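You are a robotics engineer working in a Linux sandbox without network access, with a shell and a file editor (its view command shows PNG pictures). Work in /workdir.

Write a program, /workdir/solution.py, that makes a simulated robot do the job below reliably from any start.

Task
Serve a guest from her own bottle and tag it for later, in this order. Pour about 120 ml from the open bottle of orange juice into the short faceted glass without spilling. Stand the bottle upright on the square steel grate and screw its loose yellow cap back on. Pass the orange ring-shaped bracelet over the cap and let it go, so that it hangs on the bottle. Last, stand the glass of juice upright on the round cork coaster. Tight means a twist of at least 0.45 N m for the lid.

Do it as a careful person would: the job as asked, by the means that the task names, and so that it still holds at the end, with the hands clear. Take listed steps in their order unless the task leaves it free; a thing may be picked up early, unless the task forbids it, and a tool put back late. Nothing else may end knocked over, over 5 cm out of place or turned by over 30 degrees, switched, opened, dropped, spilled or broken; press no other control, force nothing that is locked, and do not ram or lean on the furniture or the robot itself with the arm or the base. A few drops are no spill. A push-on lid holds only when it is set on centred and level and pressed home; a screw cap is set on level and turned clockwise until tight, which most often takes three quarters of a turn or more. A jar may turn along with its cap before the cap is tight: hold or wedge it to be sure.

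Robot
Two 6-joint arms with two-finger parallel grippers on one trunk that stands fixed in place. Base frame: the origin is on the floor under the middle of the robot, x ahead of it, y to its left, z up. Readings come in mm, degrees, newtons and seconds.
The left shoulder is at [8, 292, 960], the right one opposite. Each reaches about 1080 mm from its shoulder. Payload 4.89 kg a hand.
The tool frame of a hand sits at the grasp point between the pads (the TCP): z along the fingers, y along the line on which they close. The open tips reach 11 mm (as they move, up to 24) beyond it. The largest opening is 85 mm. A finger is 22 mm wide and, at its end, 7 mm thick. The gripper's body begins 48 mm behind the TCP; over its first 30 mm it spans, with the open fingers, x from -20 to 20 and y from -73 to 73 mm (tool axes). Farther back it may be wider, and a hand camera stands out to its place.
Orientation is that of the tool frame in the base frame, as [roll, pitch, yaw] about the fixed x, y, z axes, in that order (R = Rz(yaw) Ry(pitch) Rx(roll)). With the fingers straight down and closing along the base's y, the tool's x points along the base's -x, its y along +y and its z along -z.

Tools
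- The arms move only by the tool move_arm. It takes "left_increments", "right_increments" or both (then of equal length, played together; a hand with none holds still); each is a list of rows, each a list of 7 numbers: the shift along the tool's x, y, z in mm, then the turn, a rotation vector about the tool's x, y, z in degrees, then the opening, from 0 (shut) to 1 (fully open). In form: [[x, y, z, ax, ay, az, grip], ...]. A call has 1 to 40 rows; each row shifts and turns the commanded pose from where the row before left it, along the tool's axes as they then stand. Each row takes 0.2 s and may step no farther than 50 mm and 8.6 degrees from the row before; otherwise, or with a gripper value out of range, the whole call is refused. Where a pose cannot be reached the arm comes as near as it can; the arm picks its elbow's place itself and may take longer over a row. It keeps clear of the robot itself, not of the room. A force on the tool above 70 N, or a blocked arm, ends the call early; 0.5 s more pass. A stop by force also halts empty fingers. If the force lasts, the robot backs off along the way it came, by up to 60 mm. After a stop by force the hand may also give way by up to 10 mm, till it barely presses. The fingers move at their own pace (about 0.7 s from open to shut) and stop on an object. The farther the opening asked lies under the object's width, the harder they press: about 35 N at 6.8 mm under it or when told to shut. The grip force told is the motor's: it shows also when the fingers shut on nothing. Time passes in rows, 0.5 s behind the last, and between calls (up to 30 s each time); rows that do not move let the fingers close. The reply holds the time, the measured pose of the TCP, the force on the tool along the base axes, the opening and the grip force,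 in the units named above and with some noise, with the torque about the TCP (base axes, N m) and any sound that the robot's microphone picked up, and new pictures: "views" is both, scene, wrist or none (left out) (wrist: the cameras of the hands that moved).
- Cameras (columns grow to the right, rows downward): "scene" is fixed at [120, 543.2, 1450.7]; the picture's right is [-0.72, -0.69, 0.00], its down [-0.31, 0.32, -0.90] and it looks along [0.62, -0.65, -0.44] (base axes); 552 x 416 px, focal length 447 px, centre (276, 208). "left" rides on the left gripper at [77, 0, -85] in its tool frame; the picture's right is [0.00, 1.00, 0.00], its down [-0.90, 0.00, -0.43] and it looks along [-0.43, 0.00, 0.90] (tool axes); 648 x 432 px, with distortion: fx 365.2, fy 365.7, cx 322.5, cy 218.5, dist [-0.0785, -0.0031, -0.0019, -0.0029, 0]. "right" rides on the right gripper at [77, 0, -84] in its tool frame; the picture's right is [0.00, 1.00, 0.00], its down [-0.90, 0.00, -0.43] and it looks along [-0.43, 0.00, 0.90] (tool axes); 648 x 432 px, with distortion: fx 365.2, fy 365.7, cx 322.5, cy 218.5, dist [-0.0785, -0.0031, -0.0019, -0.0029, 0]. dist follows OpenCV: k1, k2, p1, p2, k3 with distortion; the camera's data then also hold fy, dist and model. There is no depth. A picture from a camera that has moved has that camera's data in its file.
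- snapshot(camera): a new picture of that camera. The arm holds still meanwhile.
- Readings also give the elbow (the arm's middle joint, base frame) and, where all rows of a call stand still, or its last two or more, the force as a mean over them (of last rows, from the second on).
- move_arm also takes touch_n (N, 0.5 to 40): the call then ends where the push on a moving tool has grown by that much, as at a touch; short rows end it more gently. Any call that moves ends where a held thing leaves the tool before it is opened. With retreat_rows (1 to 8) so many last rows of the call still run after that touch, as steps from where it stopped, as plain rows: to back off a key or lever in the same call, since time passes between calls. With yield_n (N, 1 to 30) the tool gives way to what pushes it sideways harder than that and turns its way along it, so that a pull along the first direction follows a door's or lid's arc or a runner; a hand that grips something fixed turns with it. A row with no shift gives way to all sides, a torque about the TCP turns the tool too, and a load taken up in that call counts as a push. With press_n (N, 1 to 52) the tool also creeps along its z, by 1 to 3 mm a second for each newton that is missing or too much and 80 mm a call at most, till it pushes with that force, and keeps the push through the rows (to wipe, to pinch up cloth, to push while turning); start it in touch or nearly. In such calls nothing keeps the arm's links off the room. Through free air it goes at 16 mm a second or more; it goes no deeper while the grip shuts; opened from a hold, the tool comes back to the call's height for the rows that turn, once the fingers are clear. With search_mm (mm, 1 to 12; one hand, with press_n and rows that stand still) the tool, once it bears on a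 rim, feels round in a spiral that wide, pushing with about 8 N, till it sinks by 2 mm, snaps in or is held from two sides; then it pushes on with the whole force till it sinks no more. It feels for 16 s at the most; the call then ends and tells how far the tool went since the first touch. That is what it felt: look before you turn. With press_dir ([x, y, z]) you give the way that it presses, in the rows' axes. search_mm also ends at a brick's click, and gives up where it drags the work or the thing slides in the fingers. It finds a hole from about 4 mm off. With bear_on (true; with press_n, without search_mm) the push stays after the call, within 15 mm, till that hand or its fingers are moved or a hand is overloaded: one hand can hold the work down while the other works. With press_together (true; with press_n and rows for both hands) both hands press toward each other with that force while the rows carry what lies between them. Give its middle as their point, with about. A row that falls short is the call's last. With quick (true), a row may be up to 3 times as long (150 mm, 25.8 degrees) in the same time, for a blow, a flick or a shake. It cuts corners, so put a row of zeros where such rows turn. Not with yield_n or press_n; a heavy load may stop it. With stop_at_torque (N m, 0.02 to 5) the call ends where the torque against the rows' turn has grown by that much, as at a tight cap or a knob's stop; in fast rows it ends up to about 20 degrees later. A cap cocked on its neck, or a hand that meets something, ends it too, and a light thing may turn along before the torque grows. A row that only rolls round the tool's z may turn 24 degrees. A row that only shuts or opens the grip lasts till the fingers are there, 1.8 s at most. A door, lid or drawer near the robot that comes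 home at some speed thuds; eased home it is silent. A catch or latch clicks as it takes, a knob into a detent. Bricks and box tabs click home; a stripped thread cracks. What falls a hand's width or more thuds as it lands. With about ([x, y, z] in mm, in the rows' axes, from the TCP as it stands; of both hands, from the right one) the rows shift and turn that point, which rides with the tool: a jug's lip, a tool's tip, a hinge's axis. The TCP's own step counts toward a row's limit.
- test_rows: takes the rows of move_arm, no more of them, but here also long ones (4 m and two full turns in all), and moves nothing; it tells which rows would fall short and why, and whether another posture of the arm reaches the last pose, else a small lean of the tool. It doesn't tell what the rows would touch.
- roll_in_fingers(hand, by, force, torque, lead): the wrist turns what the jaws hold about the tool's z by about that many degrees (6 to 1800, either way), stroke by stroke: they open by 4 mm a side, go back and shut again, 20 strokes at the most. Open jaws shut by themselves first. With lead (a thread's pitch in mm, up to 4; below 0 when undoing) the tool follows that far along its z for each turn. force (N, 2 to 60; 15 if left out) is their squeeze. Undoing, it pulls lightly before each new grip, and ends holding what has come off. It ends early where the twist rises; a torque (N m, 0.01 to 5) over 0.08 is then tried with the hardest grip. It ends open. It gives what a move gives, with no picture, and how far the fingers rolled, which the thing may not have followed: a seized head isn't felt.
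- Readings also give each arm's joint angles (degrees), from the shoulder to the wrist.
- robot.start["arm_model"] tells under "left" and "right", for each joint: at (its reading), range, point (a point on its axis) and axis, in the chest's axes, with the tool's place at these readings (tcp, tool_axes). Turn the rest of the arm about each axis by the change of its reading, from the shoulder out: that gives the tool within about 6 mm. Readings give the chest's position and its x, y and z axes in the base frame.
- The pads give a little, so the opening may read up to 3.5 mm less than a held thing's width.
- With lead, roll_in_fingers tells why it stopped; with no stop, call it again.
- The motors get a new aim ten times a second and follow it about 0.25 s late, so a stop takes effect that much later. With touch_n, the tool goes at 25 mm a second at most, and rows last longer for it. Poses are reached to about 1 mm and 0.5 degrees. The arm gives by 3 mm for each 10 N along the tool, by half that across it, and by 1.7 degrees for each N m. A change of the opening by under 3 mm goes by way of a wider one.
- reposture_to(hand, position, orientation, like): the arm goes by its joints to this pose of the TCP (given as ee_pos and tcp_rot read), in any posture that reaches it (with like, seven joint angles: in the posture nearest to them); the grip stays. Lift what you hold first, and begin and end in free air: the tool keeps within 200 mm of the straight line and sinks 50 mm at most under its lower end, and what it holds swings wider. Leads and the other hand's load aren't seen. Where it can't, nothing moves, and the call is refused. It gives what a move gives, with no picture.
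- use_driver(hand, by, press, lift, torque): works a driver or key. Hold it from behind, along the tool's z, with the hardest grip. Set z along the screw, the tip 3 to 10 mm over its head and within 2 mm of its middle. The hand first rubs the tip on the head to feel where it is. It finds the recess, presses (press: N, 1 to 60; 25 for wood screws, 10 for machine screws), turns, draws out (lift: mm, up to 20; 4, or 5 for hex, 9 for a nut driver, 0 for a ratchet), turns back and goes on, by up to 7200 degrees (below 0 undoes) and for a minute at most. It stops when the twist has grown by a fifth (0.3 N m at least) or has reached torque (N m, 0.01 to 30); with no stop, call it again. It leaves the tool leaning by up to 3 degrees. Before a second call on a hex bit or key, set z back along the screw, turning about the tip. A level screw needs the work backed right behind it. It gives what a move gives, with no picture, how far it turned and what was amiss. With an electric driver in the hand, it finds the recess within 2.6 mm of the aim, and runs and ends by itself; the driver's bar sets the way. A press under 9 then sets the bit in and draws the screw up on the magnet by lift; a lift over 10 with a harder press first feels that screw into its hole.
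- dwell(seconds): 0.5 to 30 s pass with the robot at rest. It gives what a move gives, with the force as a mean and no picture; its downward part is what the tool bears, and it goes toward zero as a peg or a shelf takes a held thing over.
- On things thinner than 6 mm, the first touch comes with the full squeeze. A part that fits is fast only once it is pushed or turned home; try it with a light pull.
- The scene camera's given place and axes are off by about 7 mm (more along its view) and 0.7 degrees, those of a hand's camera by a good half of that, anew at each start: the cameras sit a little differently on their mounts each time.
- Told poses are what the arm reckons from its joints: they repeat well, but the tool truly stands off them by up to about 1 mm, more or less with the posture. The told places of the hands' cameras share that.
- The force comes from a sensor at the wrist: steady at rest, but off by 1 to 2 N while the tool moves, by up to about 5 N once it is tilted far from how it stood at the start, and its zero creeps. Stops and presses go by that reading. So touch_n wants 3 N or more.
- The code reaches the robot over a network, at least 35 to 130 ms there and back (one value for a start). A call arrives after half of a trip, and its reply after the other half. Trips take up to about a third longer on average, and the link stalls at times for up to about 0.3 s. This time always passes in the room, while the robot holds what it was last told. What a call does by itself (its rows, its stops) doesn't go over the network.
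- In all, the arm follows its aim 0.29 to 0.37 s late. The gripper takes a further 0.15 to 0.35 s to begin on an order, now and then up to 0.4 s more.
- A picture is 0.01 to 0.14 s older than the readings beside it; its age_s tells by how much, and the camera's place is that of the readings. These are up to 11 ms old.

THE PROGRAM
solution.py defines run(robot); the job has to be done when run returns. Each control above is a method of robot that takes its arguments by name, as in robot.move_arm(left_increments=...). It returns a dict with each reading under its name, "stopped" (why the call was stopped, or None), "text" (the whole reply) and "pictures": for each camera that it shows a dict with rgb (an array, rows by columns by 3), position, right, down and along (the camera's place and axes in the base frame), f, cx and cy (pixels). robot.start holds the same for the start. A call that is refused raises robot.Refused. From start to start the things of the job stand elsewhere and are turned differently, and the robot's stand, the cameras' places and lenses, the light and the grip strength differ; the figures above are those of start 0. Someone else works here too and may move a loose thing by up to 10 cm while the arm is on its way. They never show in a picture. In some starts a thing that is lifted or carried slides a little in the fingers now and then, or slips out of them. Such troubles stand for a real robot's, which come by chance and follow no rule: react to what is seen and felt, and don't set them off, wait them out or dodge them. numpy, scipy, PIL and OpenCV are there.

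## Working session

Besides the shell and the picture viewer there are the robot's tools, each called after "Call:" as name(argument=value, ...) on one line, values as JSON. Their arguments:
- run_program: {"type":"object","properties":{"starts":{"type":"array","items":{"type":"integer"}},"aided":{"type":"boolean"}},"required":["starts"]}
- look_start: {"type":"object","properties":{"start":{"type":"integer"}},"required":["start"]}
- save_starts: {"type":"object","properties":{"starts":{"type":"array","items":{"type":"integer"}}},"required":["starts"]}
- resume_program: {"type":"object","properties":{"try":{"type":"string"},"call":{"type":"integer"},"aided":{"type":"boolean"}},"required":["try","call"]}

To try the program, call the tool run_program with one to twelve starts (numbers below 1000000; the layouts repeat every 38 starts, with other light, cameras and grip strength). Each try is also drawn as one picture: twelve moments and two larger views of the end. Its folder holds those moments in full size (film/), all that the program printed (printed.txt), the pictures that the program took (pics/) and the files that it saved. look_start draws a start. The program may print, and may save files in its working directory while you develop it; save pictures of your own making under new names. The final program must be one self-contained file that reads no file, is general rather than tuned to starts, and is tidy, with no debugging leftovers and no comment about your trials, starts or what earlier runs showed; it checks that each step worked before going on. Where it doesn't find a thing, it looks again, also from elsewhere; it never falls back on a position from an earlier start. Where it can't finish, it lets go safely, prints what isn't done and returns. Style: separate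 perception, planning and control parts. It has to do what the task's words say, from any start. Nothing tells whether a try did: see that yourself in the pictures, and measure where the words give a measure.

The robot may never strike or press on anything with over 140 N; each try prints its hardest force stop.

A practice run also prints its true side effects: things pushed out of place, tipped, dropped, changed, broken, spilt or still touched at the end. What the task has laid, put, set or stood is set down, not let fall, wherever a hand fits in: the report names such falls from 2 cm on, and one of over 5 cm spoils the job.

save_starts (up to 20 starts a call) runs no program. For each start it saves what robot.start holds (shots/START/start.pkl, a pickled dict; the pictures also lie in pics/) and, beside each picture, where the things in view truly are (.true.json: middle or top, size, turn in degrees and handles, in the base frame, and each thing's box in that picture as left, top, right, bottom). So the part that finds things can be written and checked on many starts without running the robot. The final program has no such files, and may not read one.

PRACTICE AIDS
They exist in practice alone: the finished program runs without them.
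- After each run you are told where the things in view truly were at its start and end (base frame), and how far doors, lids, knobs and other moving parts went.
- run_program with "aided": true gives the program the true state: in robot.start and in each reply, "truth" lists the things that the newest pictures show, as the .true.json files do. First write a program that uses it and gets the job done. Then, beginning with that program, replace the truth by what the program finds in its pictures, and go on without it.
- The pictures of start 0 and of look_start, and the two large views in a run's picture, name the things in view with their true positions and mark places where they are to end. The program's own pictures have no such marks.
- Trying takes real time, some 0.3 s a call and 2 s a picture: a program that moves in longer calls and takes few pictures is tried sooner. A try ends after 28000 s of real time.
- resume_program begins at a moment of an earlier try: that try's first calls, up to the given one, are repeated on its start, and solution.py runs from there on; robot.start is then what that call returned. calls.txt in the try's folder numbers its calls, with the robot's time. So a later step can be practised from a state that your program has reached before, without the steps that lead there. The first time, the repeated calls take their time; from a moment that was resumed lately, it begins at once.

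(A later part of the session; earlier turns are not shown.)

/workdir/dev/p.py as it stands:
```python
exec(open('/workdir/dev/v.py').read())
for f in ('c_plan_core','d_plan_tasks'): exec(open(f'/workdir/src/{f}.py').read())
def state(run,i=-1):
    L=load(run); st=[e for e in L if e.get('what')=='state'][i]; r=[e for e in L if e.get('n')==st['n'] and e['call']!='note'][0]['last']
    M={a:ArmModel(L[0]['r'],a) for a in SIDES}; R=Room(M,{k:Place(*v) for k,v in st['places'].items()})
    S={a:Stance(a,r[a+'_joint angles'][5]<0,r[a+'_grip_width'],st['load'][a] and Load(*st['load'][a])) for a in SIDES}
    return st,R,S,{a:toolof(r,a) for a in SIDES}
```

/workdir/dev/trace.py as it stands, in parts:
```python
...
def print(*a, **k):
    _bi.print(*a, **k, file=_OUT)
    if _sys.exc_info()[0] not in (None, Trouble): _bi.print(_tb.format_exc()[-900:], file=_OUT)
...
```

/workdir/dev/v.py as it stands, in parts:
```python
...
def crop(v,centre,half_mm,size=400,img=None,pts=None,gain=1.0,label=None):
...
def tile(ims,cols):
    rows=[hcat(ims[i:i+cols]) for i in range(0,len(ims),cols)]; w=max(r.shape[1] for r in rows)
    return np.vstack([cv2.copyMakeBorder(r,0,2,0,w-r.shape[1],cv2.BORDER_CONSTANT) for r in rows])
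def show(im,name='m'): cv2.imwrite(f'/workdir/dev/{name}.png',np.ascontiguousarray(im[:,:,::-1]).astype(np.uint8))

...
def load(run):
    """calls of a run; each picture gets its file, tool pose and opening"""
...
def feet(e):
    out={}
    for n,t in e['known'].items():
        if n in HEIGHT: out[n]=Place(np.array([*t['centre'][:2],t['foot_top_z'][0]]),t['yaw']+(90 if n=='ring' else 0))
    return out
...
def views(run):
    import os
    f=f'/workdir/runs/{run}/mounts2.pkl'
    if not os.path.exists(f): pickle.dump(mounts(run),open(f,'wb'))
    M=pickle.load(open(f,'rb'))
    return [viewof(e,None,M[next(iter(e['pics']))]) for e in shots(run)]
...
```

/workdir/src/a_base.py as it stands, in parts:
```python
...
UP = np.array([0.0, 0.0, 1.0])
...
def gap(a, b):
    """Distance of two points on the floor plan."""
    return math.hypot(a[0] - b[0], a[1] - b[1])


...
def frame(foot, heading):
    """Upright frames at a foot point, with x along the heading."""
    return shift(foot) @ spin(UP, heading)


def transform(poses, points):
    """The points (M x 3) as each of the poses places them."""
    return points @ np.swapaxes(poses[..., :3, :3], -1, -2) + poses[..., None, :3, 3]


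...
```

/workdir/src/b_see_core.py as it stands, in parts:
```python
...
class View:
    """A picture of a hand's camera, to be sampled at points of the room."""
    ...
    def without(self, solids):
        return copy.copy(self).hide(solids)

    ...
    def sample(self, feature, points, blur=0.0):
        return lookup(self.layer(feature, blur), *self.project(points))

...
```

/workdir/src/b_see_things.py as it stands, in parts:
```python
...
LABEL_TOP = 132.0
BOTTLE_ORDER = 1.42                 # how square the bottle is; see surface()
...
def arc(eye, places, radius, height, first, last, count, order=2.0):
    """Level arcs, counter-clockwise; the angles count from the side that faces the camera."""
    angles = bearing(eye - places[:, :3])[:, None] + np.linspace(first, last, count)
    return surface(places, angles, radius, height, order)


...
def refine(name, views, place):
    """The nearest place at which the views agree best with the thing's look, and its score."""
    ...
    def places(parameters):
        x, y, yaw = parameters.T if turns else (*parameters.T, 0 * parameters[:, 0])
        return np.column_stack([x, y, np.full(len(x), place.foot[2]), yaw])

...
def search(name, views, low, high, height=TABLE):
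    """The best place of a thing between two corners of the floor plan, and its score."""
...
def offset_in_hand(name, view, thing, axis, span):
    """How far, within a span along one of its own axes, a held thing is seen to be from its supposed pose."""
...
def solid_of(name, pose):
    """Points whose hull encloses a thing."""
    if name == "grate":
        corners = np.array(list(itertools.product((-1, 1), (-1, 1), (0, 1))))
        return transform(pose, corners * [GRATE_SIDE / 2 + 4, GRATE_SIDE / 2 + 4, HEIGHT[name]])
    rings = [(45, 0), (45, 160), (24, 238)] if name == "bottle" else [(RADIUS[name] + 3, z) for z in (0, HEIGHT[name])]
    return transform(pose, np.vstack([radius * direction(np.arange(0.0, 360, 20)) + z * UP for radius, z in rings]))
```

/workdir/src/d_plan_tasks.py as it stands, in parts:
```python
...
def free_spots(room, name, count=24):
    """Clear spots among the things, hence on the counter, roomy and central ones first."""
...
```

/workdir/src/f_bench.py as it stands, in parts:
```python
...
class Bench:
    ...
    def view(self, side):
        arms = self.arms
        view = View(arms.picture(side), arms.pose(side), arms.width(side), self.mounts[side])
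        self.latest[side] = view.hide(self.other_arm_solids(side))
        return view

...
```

```bash
cd /workdir; grep -v "found" runs/015_start52/trace.txt | sed -n '/== pour/,/set_cap_on/p' | cut -c1-170; python - <<'EOF'
exec(open('/workdir/dev/v.py').read())
ims=[]
run='015_start39'; L=load(run); V={v.e['n']:v for v in views(run)}
for n in (159,161,240,242):
    v=V[n]; ims.append(crop(v,np.array([899,-32,914+217.]),70,330,label=str(n)))
run='015_start52'; L=load(run); V={v.e['n']:v for v in views(run)}
H=[e for e in L if e.get('what')=='hold' and e['load'][0]=='bottle']
for e in H:
    v=V[e['n']]; name,tool=e['load']; P=v.tool@np.linalg.inv(tool); print(e['n'],tool[:3,3],np.round(offset_in_hand(name,v,P,UP,(-20,4)),2))
for e in H[3:7]:
    v=V[e['n']]; name,tool=e['load']; P=v.tool@np.linalg.inv(tool)
    eye=transform(np.linalg.inv(P),v.eye[None])[0]
    pts=transform(P,arc(eye,np.zeros((1,4)),37.2,LABEL_TOP,-12,12,21,BOTTLE_ORDER))
    ims.append(crop(v,P[:3,3]+130*P[:3,2],70,330,pts=pts,label='#%d'%e['n']))
show(tile(ims,4))
EOF
```

```text
  36 #23 ===== pour juice 0
  50 #26 spot l bottle off 3.1 err [2.8 0.7] yaw -3 
  53 #28 spot l bottle off 0.2 err [2.6 0.7] yaw -3 
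  64 #33 seized bottle left dip 0 width 74.8 force 43.2
  67 #35 hold bottle true-believed [ -3.4  -1.5 -20.3] tilt 0/0 SLID?
WEIGHT lifted bottle 851 g, seen 0
  75 #39 spot r glass off 2.7 err [4.7 2.1] 
  82 #41 hold bottle true-believed [ -2.7  -1.9 -20.2] tilt 1/0 SLID?
  84 #43 spot r glass off 0.4 err [4.3 2. ] 
 60.0:0  88 #46 hold bottle true-believed [ -8.6  14.  -10.2] tilt 60/60 SLID?
 63.0:0 66.0:0 69.0:0 70.0:0  92 #55 hold bottle true-believed [-11.4  21.1  -8.7] tilt 70/70 SLID?
 71.0:0 72.0:0 73.0:0 74.0:0  97 #64 hold bottle true-believed [-11.4  20.6  -7.6] tilt 74/74 SLID?
 75.0:22 75.5:33 75.5:40 75.5:50 101 #73 hold bottle true-believed [-11.5  21.3  -7. ] tilt 76/76 SLID?
 75.5:56 75.5:61 76.0:61 76.5:66 106 #82 hold bottle true-believed [-11.6  21.5  -5.7] tilt 77/77 SLID?
 77.0:77 77.5:85 77.5:94 77.5:96 110 #91 hold bottle true-believed [-11.9  22.   -5.5] tilt 77/77 SLID?
 77.5:105 77.5:109 77.5:109 77.5:111 115 #100 hold bottle true-believed [-11.4  21.7  -5.3] tilt 78/78 SLID?
 77.9:110 77.9:113 77.9:118 78.3:120
 131 #112 ===== stand_bottle juice 115
 134 #114 spot r grate off 8.2 err [-6.3  2.2] 
 139 #116 hold bottle true-believed [ -3.6   0.9 -11.8] tilt 1/0 SLID?
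same? grate True seen 0.54 corr 0.93 
same? grate True seen 0.53 corr 0.93 
 152 #124 spot l bottle off 1.2 err [0.6 0.1] yaw -4 
WEIGHT stood bottle 663 g, seen 115
 156 #126 ===== set_cap_on juice 115
35 [-0.341  0.    98.485] [-7.26  0.39]
41 [-0.341  0.    98.485] [-1.04  0.53]
46 [-0.341  0.    98.485] [-18.33   0.23]
55 [-0.341  0.    98.485] [-10.78   0.23]
64 [-0.341  0.    98.485] [-11.93   0.21]
73 [-0.341  0.    98.485] [-11.23   0.22]
82 [-0.341  0.    98.485] [-11.28   0.19]
91 [-0.341  0.    98.485] [-11.02   0.18]
100 [-0.341  0.    98.485] [-11.17   0.18]
116 [ -0.341   0.    112.541] [-13.6    0.53]
```

View /workdir/dev/m.png

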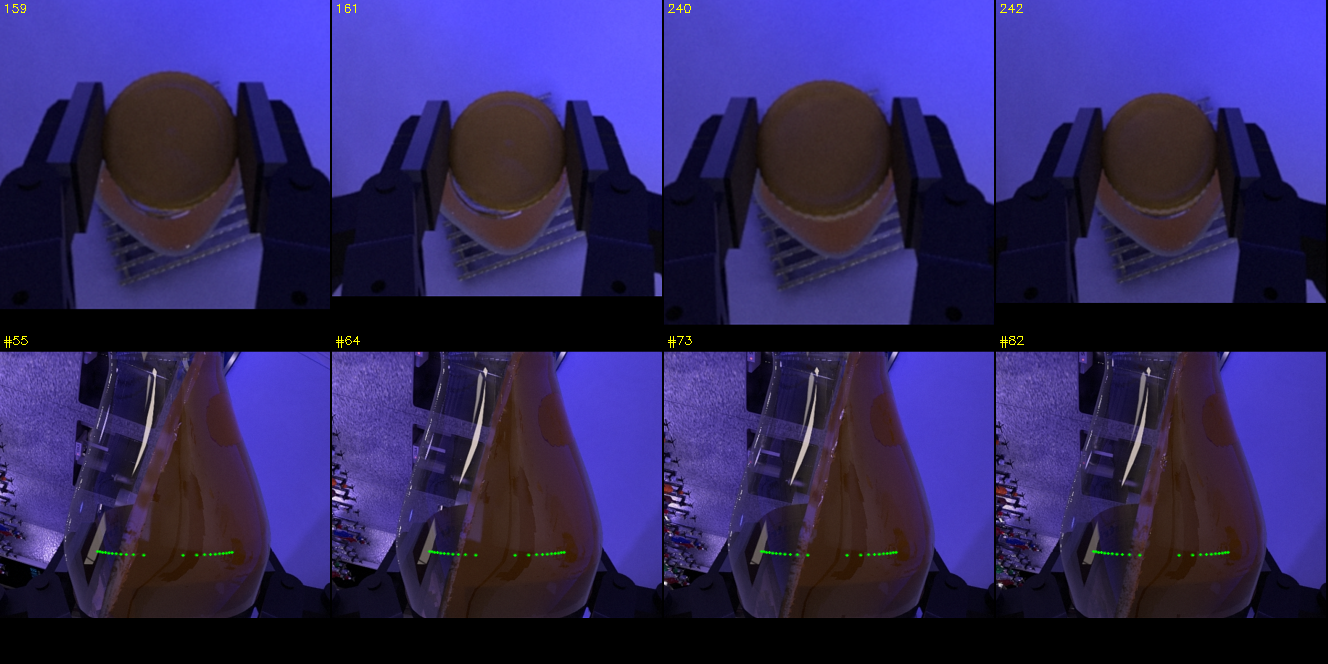

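```bash
cd /workdir; cat > dev/t46.py <<'EOF'
exec(open('/workdir/dev/v.py').read())
import os
ims=[]
for d in sorted(glob.glob('/workdir/runs/01[25]_*')):
  run=os.path.basename(d); L=load(run); V={v.e['n']:v for v in views(run)}; out=[]
  H=[e for e in L if e.get('what')=='hold' and e['load'][0]=='bottle']
  for e in H:
    v=V[e['n']]; name,tool=e['load']; tool=tool.copy(); tool[2,3]=95; P=v.tool@np.linalg.inv(tool); t=v.e['known']['bottle']
    true=(np.array(t['centre'])-P[:3,3])@P[:3,2]-116
    s,sc=offset_in_hand(name,v,P,UP,(-34,4)); out.append('%d°:%.0f/%.0f(%.2f)'%(math.degrees(math.acos(min(1,P[2,2]))),s,true,sc))
  print(run[4:],*out)
  if run in('015_start52','015_start38','015_start57'):
    for e in (H[0],H[2],H[5]): ims.append(cv2.resize(np.clip(V[e['n']].rgb*1.6,0,255).astype(np.uint8),None,fx=.66,fy=.66))
show(tile(ims,3))
EOF
python dev/t46.py
```

```text
start1 0°:-0/0(0.58) 0°:-0/-0(0.63) 60°:0/-0(0.71)
start20 0°:-1/0(1.00) 0°:-1/1(1.00) 59°:-1/0(1.00) 0°:-12/-7(0.85)
start3 0°:-0/0(0.69) 0°:-0/0(0.69) 59°:-0/0(0.82) 0°:1/1(0.76)
start8 0°:-7/0(1.00) 0°:-7/-0(1.00) 59°:-7/-1(1.00) 0°:-7/-0(1.00)
start38 0°:0/1(0.61) 0°:0/1(0.63) 59°:1/0(0.64) 70°:0/1(0.64) 73°:0/1(0.65) 75°:1/1(0.48) 76°:2/1(0.46) 77°:0/1(0.39) 77°:-10/1(0.37) 77°:-8/0(0.37) 77°:-8/1(0.37) 0°:1/1(0.60)
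start39 0°:-1/1(0.64) 0°:-1/0(0.69) 59°:-5/-0(0.96) 69°:-5/-1(0.95) 74°:-5/0(0.77) 75°:-6/-0(0.55) 76°:-6/-0(0.52) 78°:-6/-0(0.47) 0°:-9/-3(0.76)
start43 0°:0/0(1.00) 0°:0/1(1.00) 59°:-8/-6(0.88) 69°:-8/-7(0.93) 73°:-8/-6(0.87) 75°:-8/-7(0.79) 76°:-8/-7(0.74) 78°:-8/-7(0.71) 78°:-8/-6(0.69) 0°:-8/-6(0.97)
start45 0°:-1/0(0.66) 0°:-1/0(0.90) 59°:-1/0(0.70) 69°:-1/-0(0.73) 73°:-1/0(0.73) 75°:-1/1(0.64) 76°:-1/-0(0.64) 77°:-1/0(0.64) 77°:-1/-0(0.63) 78°:-1/-0(0.62) 0°:-1/0(0.89)
start51 0°:-0/0(1.00) 0°:-0/0(0.98) 59°:-0/0(1.00) 69°:-0/0(1.00) 73°:-0/-0(1.00) 75°:-1/0(0.73) 76°:-1/0(0.68) 78°:-0/0(0.65) 77°:-0/0(0.63) 0°:-0/0(0.60)
start52 0°:-27/-23(0.56) 0°:-4/-23(0.53) 59°:-28/-22(0.57) 70°:-18/-28(0.23) 73°:-15/-27(0.21) 75°:-15/-28(0.22) 76°:-15/-28(0.19) 77°:-14/-28(0.18) 77°:-15/-28(0.18) 0°:-31/-29(0.53)
start57 0°:0/1(1.00) 0°:0/2(1.00) 59°:0/1(1.00) 70°:0/1(1.00) 73°:0/1(1.00) 75°:0/1(0.96) 76°:0/1(0.84) 76°:0/1(0.78) 77°:0/1(0.76) 78°:0/2(0.75) 0°:0/1(0.80)
start72 0°:1/1(0.89) 0°:1/1(0.88) 59°:1/0(0.76) 70°:1/0(0.75) 74°:0/1(0.73) 74°:0/0(0.72) 76°:0/1(0.69) 77°:0/1(0.68) 77°:0/1(0.69) 77°:0/1(0.67) 0°:1/1(0.79)
```

View /workdir/dev/m.png

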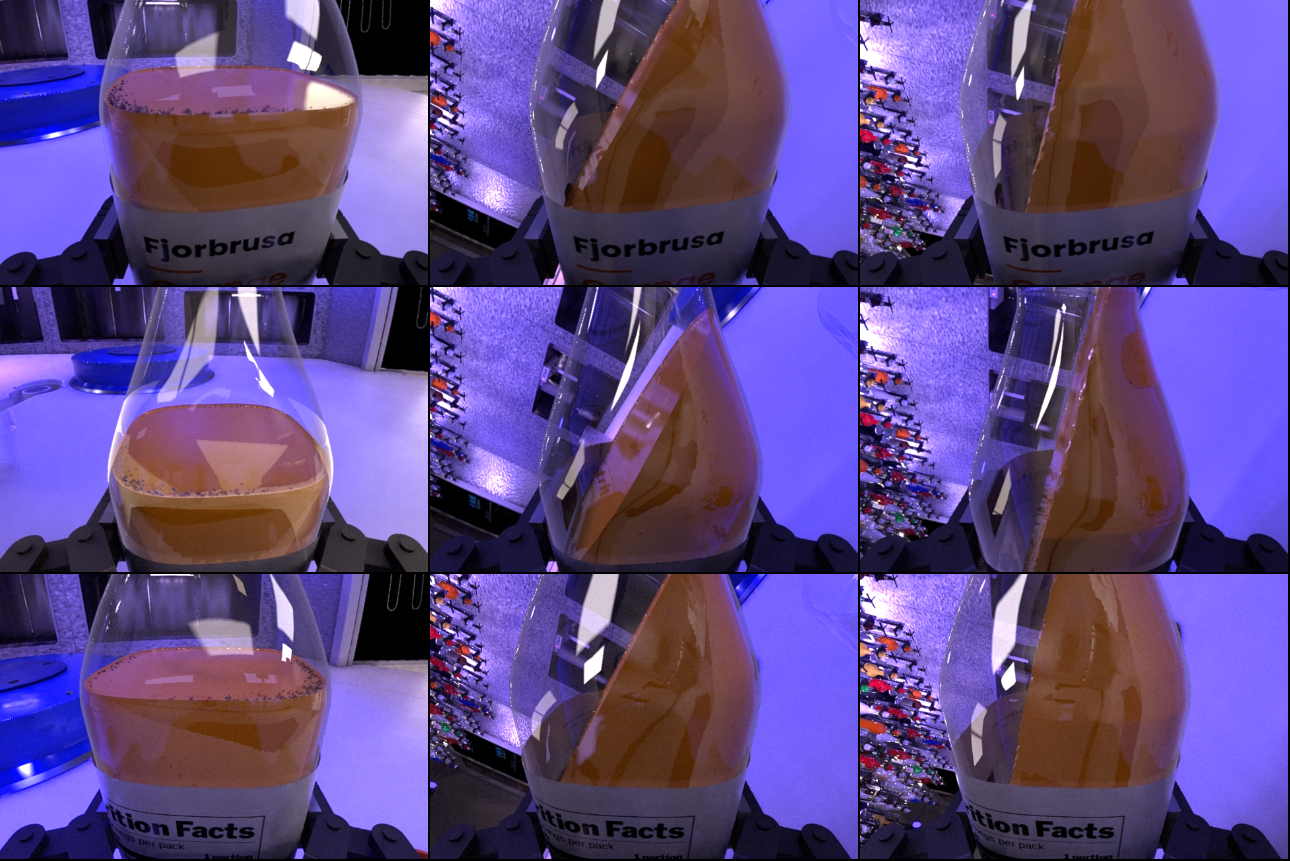

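```bash
cd /workdir; cat > dev/t47.py <<'EOF'
exec(open('/workdir/dev/v.py').read())
import os
S=[]
for d in sorted(glob.glob('/workdir/runs/01[25]_*')):
  run=os.path.basename(d); L=load(run); V={v.e['n']:v for v in views(run)}
  H=[e for e in L if e.get('what')=='hold' and e['load'][0]=='bottle']
  for e in H:
    v=V[e['n']]; name,tool=e['load']; tool=tool.copy(); tool[2,3]=95; P=v.tool@np.linalg.inv(tool); t=v.e['known']['bottle']
    true=(np.array(t['centre'])-P[:3,3])@P[:3,2]-116
    v.features={};v.layers={}; v.e=None
    S.append((run[4:],e['n'],v,P,true))
pickle.dump([(a,b,dict(v.__dict__,rgb=v.rgb.astype(np.uint8)),P,t) for a,b,v,P,t in S],open('/workdir/dev/holds.pkl','wb'))
ims=[]
for a,n,v,P,true in S[::3]:
    eye=transform(np.linalg.inv(P),v.eye[None])[0]
    zs=np.arange(145,95,-0.5)
    pts=transform(P,np.vstack([arc(eye,np.zeros((1,4)),37.2,z,-20,20,31,BOTTLE_ORDER) for z in zs]))
    row=[]
    for f,k,o in((warmth,200,100),(redness,600,60)):
        w=v.sample(f,pts); row.append(np.clip(np.nan_to_num(w*k+o),0,255))
    im=np.repeat(cv2.resize(np.hstack(row),None,fx=2,fy=1.5)[...,None],3,2).astype(np.uint8); cv2.putText(im,a[5:]+' %.0f'%true,(2,10),0,.35,(255,0,0)); ims.append(im)
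show(tile(ims,10))
EOF
python dev/t47.py
```

```text
(no output)
```

View /workdir/dev/m.png

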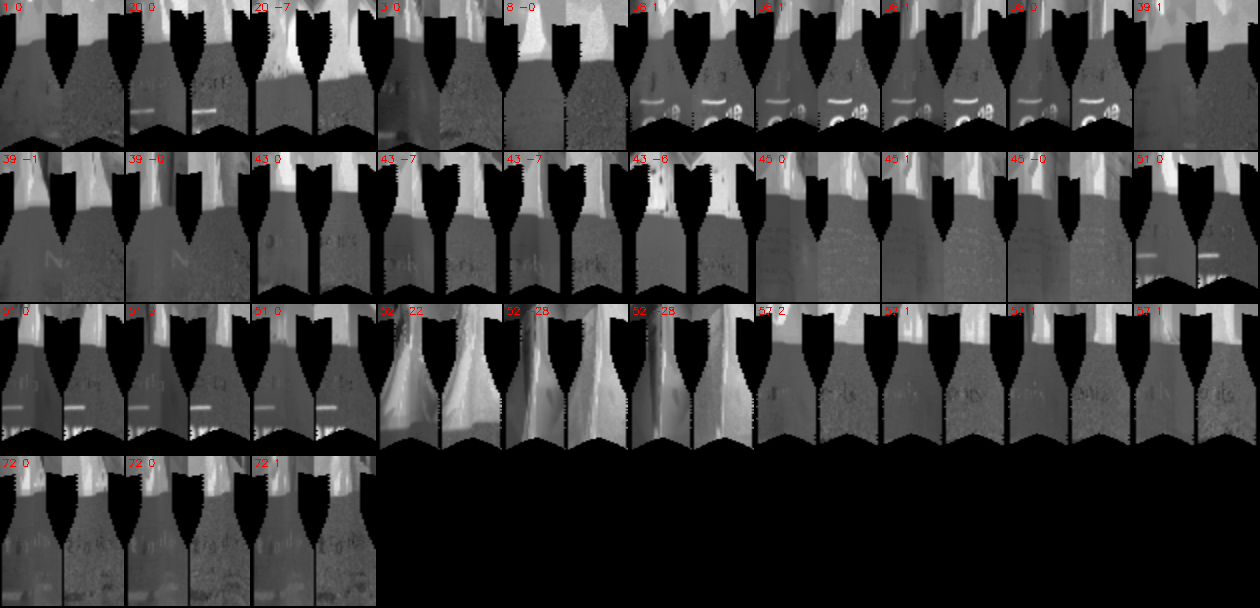

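```bash
cd /workdir; cat > dev/t48.py <<'EOF'
exec(open('/workdir/dev/v.py').read())
def bottle_slide(view, bottle):
    eye = transform(np.linalg.inv(bottle), view.eye[None])[0]
    slides = np.arange(10.0, -36.0, -0.5)
    rows = transform(bottle, arc(eye, np.insert(slides[:, None] * UP, 3, 0.0, axis=1), 37.2, LABEL_TOP, -10, 10, 21, BOTTLE_ORDER))
    colour = view.sample(redness, rows, 1.5)
    seen = np.isfinite(colour).mean(1) > 0.3
    slides, colour = slides[seen], np.nanquantile(colour[seen], 0.8, axis=1)
    steps = [colour[max(i-12,0):i].min() * 0 + np.median(colour[max(i-8,0):i]) + colour[max(i-8,0):i].mean() - colour[i:i+8].mean() - np.median(colour[i:]) for i in range(4, len(colour) - 3)]
    i=np.argmax(steps)
    return slides[4+i], steps[i]/2, np.median(colour[4+i:]), slides[-1]
last=None
for a,n,d,P,true in pickle.load(open('/workdir/dev/holds.pkl','rb')):
    v=View.__new__(View); v.__dict__.update(d); v.rgb=v.rgb.astype(np.float32)
    if a!=last: print('\n',a,end=' '); last=a
    r=bottle_slide(v,P); print('%.0f/%.0f(%.2f,%.2f)'%(r[0],true,r[1],r[2]),end=' ')
print(r[3])
EOF
python dev/t48.py
```

```text
 start1 -2/0(0.15,0.02) 6/-0(0.14,0.03) -2/-0(0.12,0.03) 
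 start20 -0/0(0.16,0.05) -1/1(0.15,0.04) -2/0(0.16,0.04) -13/-7(0.17,0.04) 
 start3 2/0(0.16,0.02) 5/0(0.14,0.03) -0/0(0.14,0.04) -0/1(0.19,0.02) 
 start8 -7/0(0.20,0.03) -7/-0(0.19,0.03) -7/-1(0.15,0.03) -8/-0(0.21,0.03) 
 start38 0/1(0.13,0.05) 0/1(0.15,0.05) 0/0(0.16,0.05) 0/1(0.15,0.05) 0/1(0.15,0.05) 0/1(0.14,0.05) 0/1(0.14,0.05) 1/1(0.12,0.05) 2/1(0.11,0.05) 2/0(0.11,0.05) 2/1(0.12,0.05) 0/1(0.17,0.06) 
 start39 -4/1(0.15,0.02) -4/0(0.15,0.02) -6/-0(0.15,0.02) -6/-1(0.15,0.03) -6/0(0.14,0.03) -6/-0(0.14,0.03) -6/-0(0.14,0.03) -6/-0(0.13,0.03) -10/-3(0.16,0.03) 
 start43 0/0(0.19,0.05) 0/1(0.20,0.04) -8/-6(0.14,0.05) -8/-7(0.14,0.05) -9/-6(0.14,0.05) -8/-7(0.12,0.05) -8/-7(0.13,0.05) -7/-7(0.13,0.05) -8/-6(0.13,0.05) -8/-6(0.19,0.04) 
 start45 -0/0(0.15,0.06) -2/0(0.19,0.06) -2/0(0.14,0.06) 2/-0(0.13,0.07) -1/0(0.17,0.07) -1/1(0.18,0.07) -1/-0(0.19,0.07) -1/0(0.19,0.07) -1/-0(0.19,0.07) -1/-0(0.19,0.07) -2/0(0.18,0.05) 
 start51 -1/0(0.19,0.03) 8/0(0.14,0.03) -0/0(0.14,0.03) -1/0(0.15,0.03) -1/-0(0.15,0.03) -1/0(0.15,0.03) -1/0(0.15,0.03) -1/0(0.15,0.03) -1/0(0.15,0.03) -0/0(0.15,0.03) 
 start52 -28/-23(0.11,0.05) -28/-23(0.13,0.06) -28/-22(0.11,0.06) -15/-28(0.02,0.20) -15/-27(0.02,0.20) -14/-28(0.03,0.18) -15/-28(0.03,0.17) -14/-28(0.04,0.16) -15/-28(0.03,0.17) -28/-29(0.02,0.22) 
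 start57 0/1(0.14,0.06) 0/2(0.14,0.05) 0/1(0.18,0.06) 0/1(0.19,0.05) 0/1(0.19,0.06) 0/1(0.19,0.06) 0/1(0.19,0.06) 0/1(0.19,0.05) 0/1(0.19,0.06) 0/2(0.19,0.06) 0/1(0.15,0.07) 
 start72 0/1(0.20,0.03) 0/1(0.20,0.03) 0/0(0.19,0.04) 0/0(0.15,0.04) 0/1(0.16,0.04) 0/0(0.17,0.04) 0/1(0.14,0.04) 0/1(0.14,0.04) 0/1(0.14,0.04) 0/1(0.13,0.04) -0/1(0.21,0.03) -35.5
```

```bash
cd /workdir; cat > dev/t49.py <<'EOF'
exec(open('/workdir/dev/v.py').read())
import os
ims=[]
V={v.e['n']:v for v in views('015_start38')}; ims.append(cv2.resize(V[228].rgb,None,fx=.6,fy=.6))
for d in sorted(glob.glob('/workdir/runs/01[25]_*')):
  run=os.path.basename(d); V=views(run); v=V[-1]
  if not any('serve_glass' in t or 'put_on' in t for t in v.e['tags']): continue
  F=feet(v.e); w=v.without([solid_of('glass',frame(*F['glass']))])
  out=[]
  for u in (v,w):
    p,s=refine('coaster',[u],F['coaster']); q,t=search('coaster',[u],F['coaster'].foot[:2]-125,F['coaster'].foot[:2]+125)
    out.append('%.2f off %.1f | %.2f off %.1f'%(s,gap(p.foot,F['coaster'].foot),t,gap(q.foot,F['coaster'].foot)))
  print(run,out)
  if len(ims)<6: ims.append(cv2.resize(v.rgb*(1-0.4*w.hidden[...,None]),None,fx=.6,fy=.6))
show(tile(ims,3))
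EOF
python dev/t49.py
```

```text
012_start20 ['0.51 off 1.1 | 0.50 off 0.9', '0.31 off 0.9 | 0.32 off 1.0']
012_start3 ['0.52 off 1.9 | 0.52 off 1.9', '0.19 off 4.6 | 0.22 off 17.2']
012_start8 ['0.50 off 1.0 | 0.50 off 0.8', '0.35 off 0.1 | 0.33 off 20.0']
015_start38 ['0.46 off 2.2 | 0.47 off 2.7', '0.35 off 0.3 | 0.27 off 18.5']
015_start43 ['0.49 off 0.6 | 0.49 off 0.6', '0.34 off 0.7 | 0.22 off 20.6']
015_start45 ['0.55 off 1.2 | 0.55 off 1.2', '0.36 off 0.4 | 0.21 off 17.5']
015_start51 ['0.45 off 0.4 | 0.45 off 0.3', '0.33 off 0.5 | 0.33 off 15.8']
015_start52 ['0.50 off 1.4 | 0.50 off 1.4', '0.34 off 1.0 | 0.34 off 1.1']
015_start57 ['0.58 off 2.3 | 0.58 off 2.3', '0.34 off 2.7 | 0.25 off 12.3']
015_start72 ['0.36 off 0.9 | 0.36 off 0.8', '0.33 off 0.5 | 0.33 off 0.9']
```

View /workdir/dev/m.png

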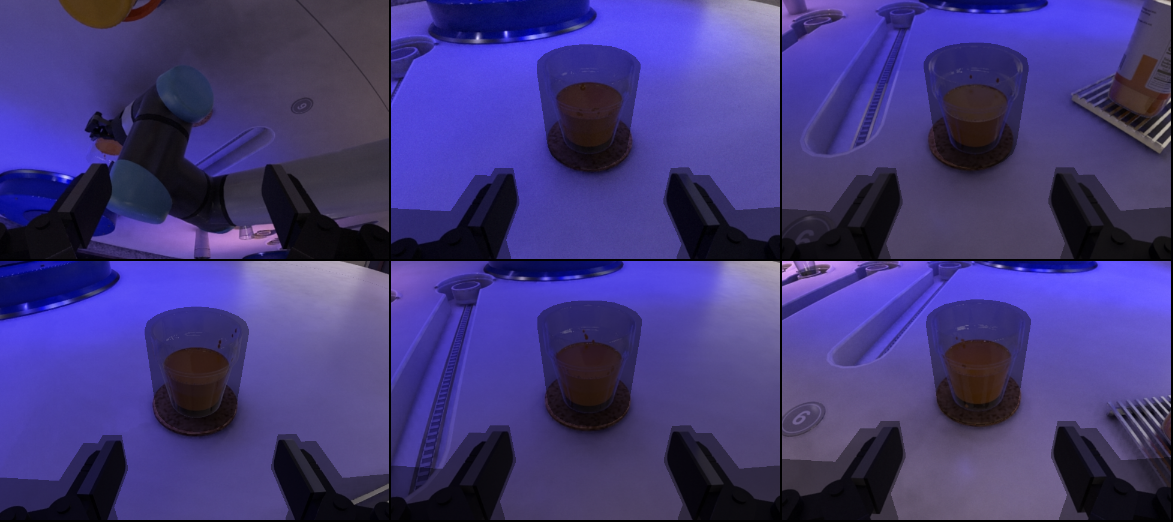

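```bash
cd /workdir; cat > dev/t50.py <<'EOF'
exec(open('/workdir/dev/p.py').read())
import os
ims=[]
for d in sorted(glob.glob('/workdir/runs/015_*')):
  run=os.path.basename(d); V=views(run)[:8]; L=load(run); st,R,S,T=state(run,0)
  xs,ys=np.meshgrid(np.arange(1300,250,-3.),np.arange(650,-650,-3.),indexing='ij'); P=np.stack([xs,ys,0*xs+900],-1)
  im=np.nanmedian([v.sample(lambda r:r,P) for v in V],0); im=np.clip(np.nan_to_num(im)*1.5,0,255).astype(np.uint8).copy()
  for i,s in enumerate(free_spots(R,'glass')): cv2.circle(im,(int((650-s[1])/3),int((1300-s[0])/3)),10,(0,255,0) if i<8 else (255,255,0),1)
  for n,p in R.places.items(): cv2.putText(im,n[:3],(int((650-p.foot[1])/3)-10,int((1300-p.foot[0])/3)),0,.4,(255,255,255))
  ims.append(cv2.resize(im,None,fx=.8,fy=.8))
show(tile(ims,4))
EOF
python dev/t50.py 2>&1 | grep -v -i warn | tail -3
```

```text
  im=np.nanmedian([v.sample(lambda r:r,P) for v in V],0); im=np.clip(np.nan_to_num(im)*1.5,0,255).astype(np.uint8).copy()
```

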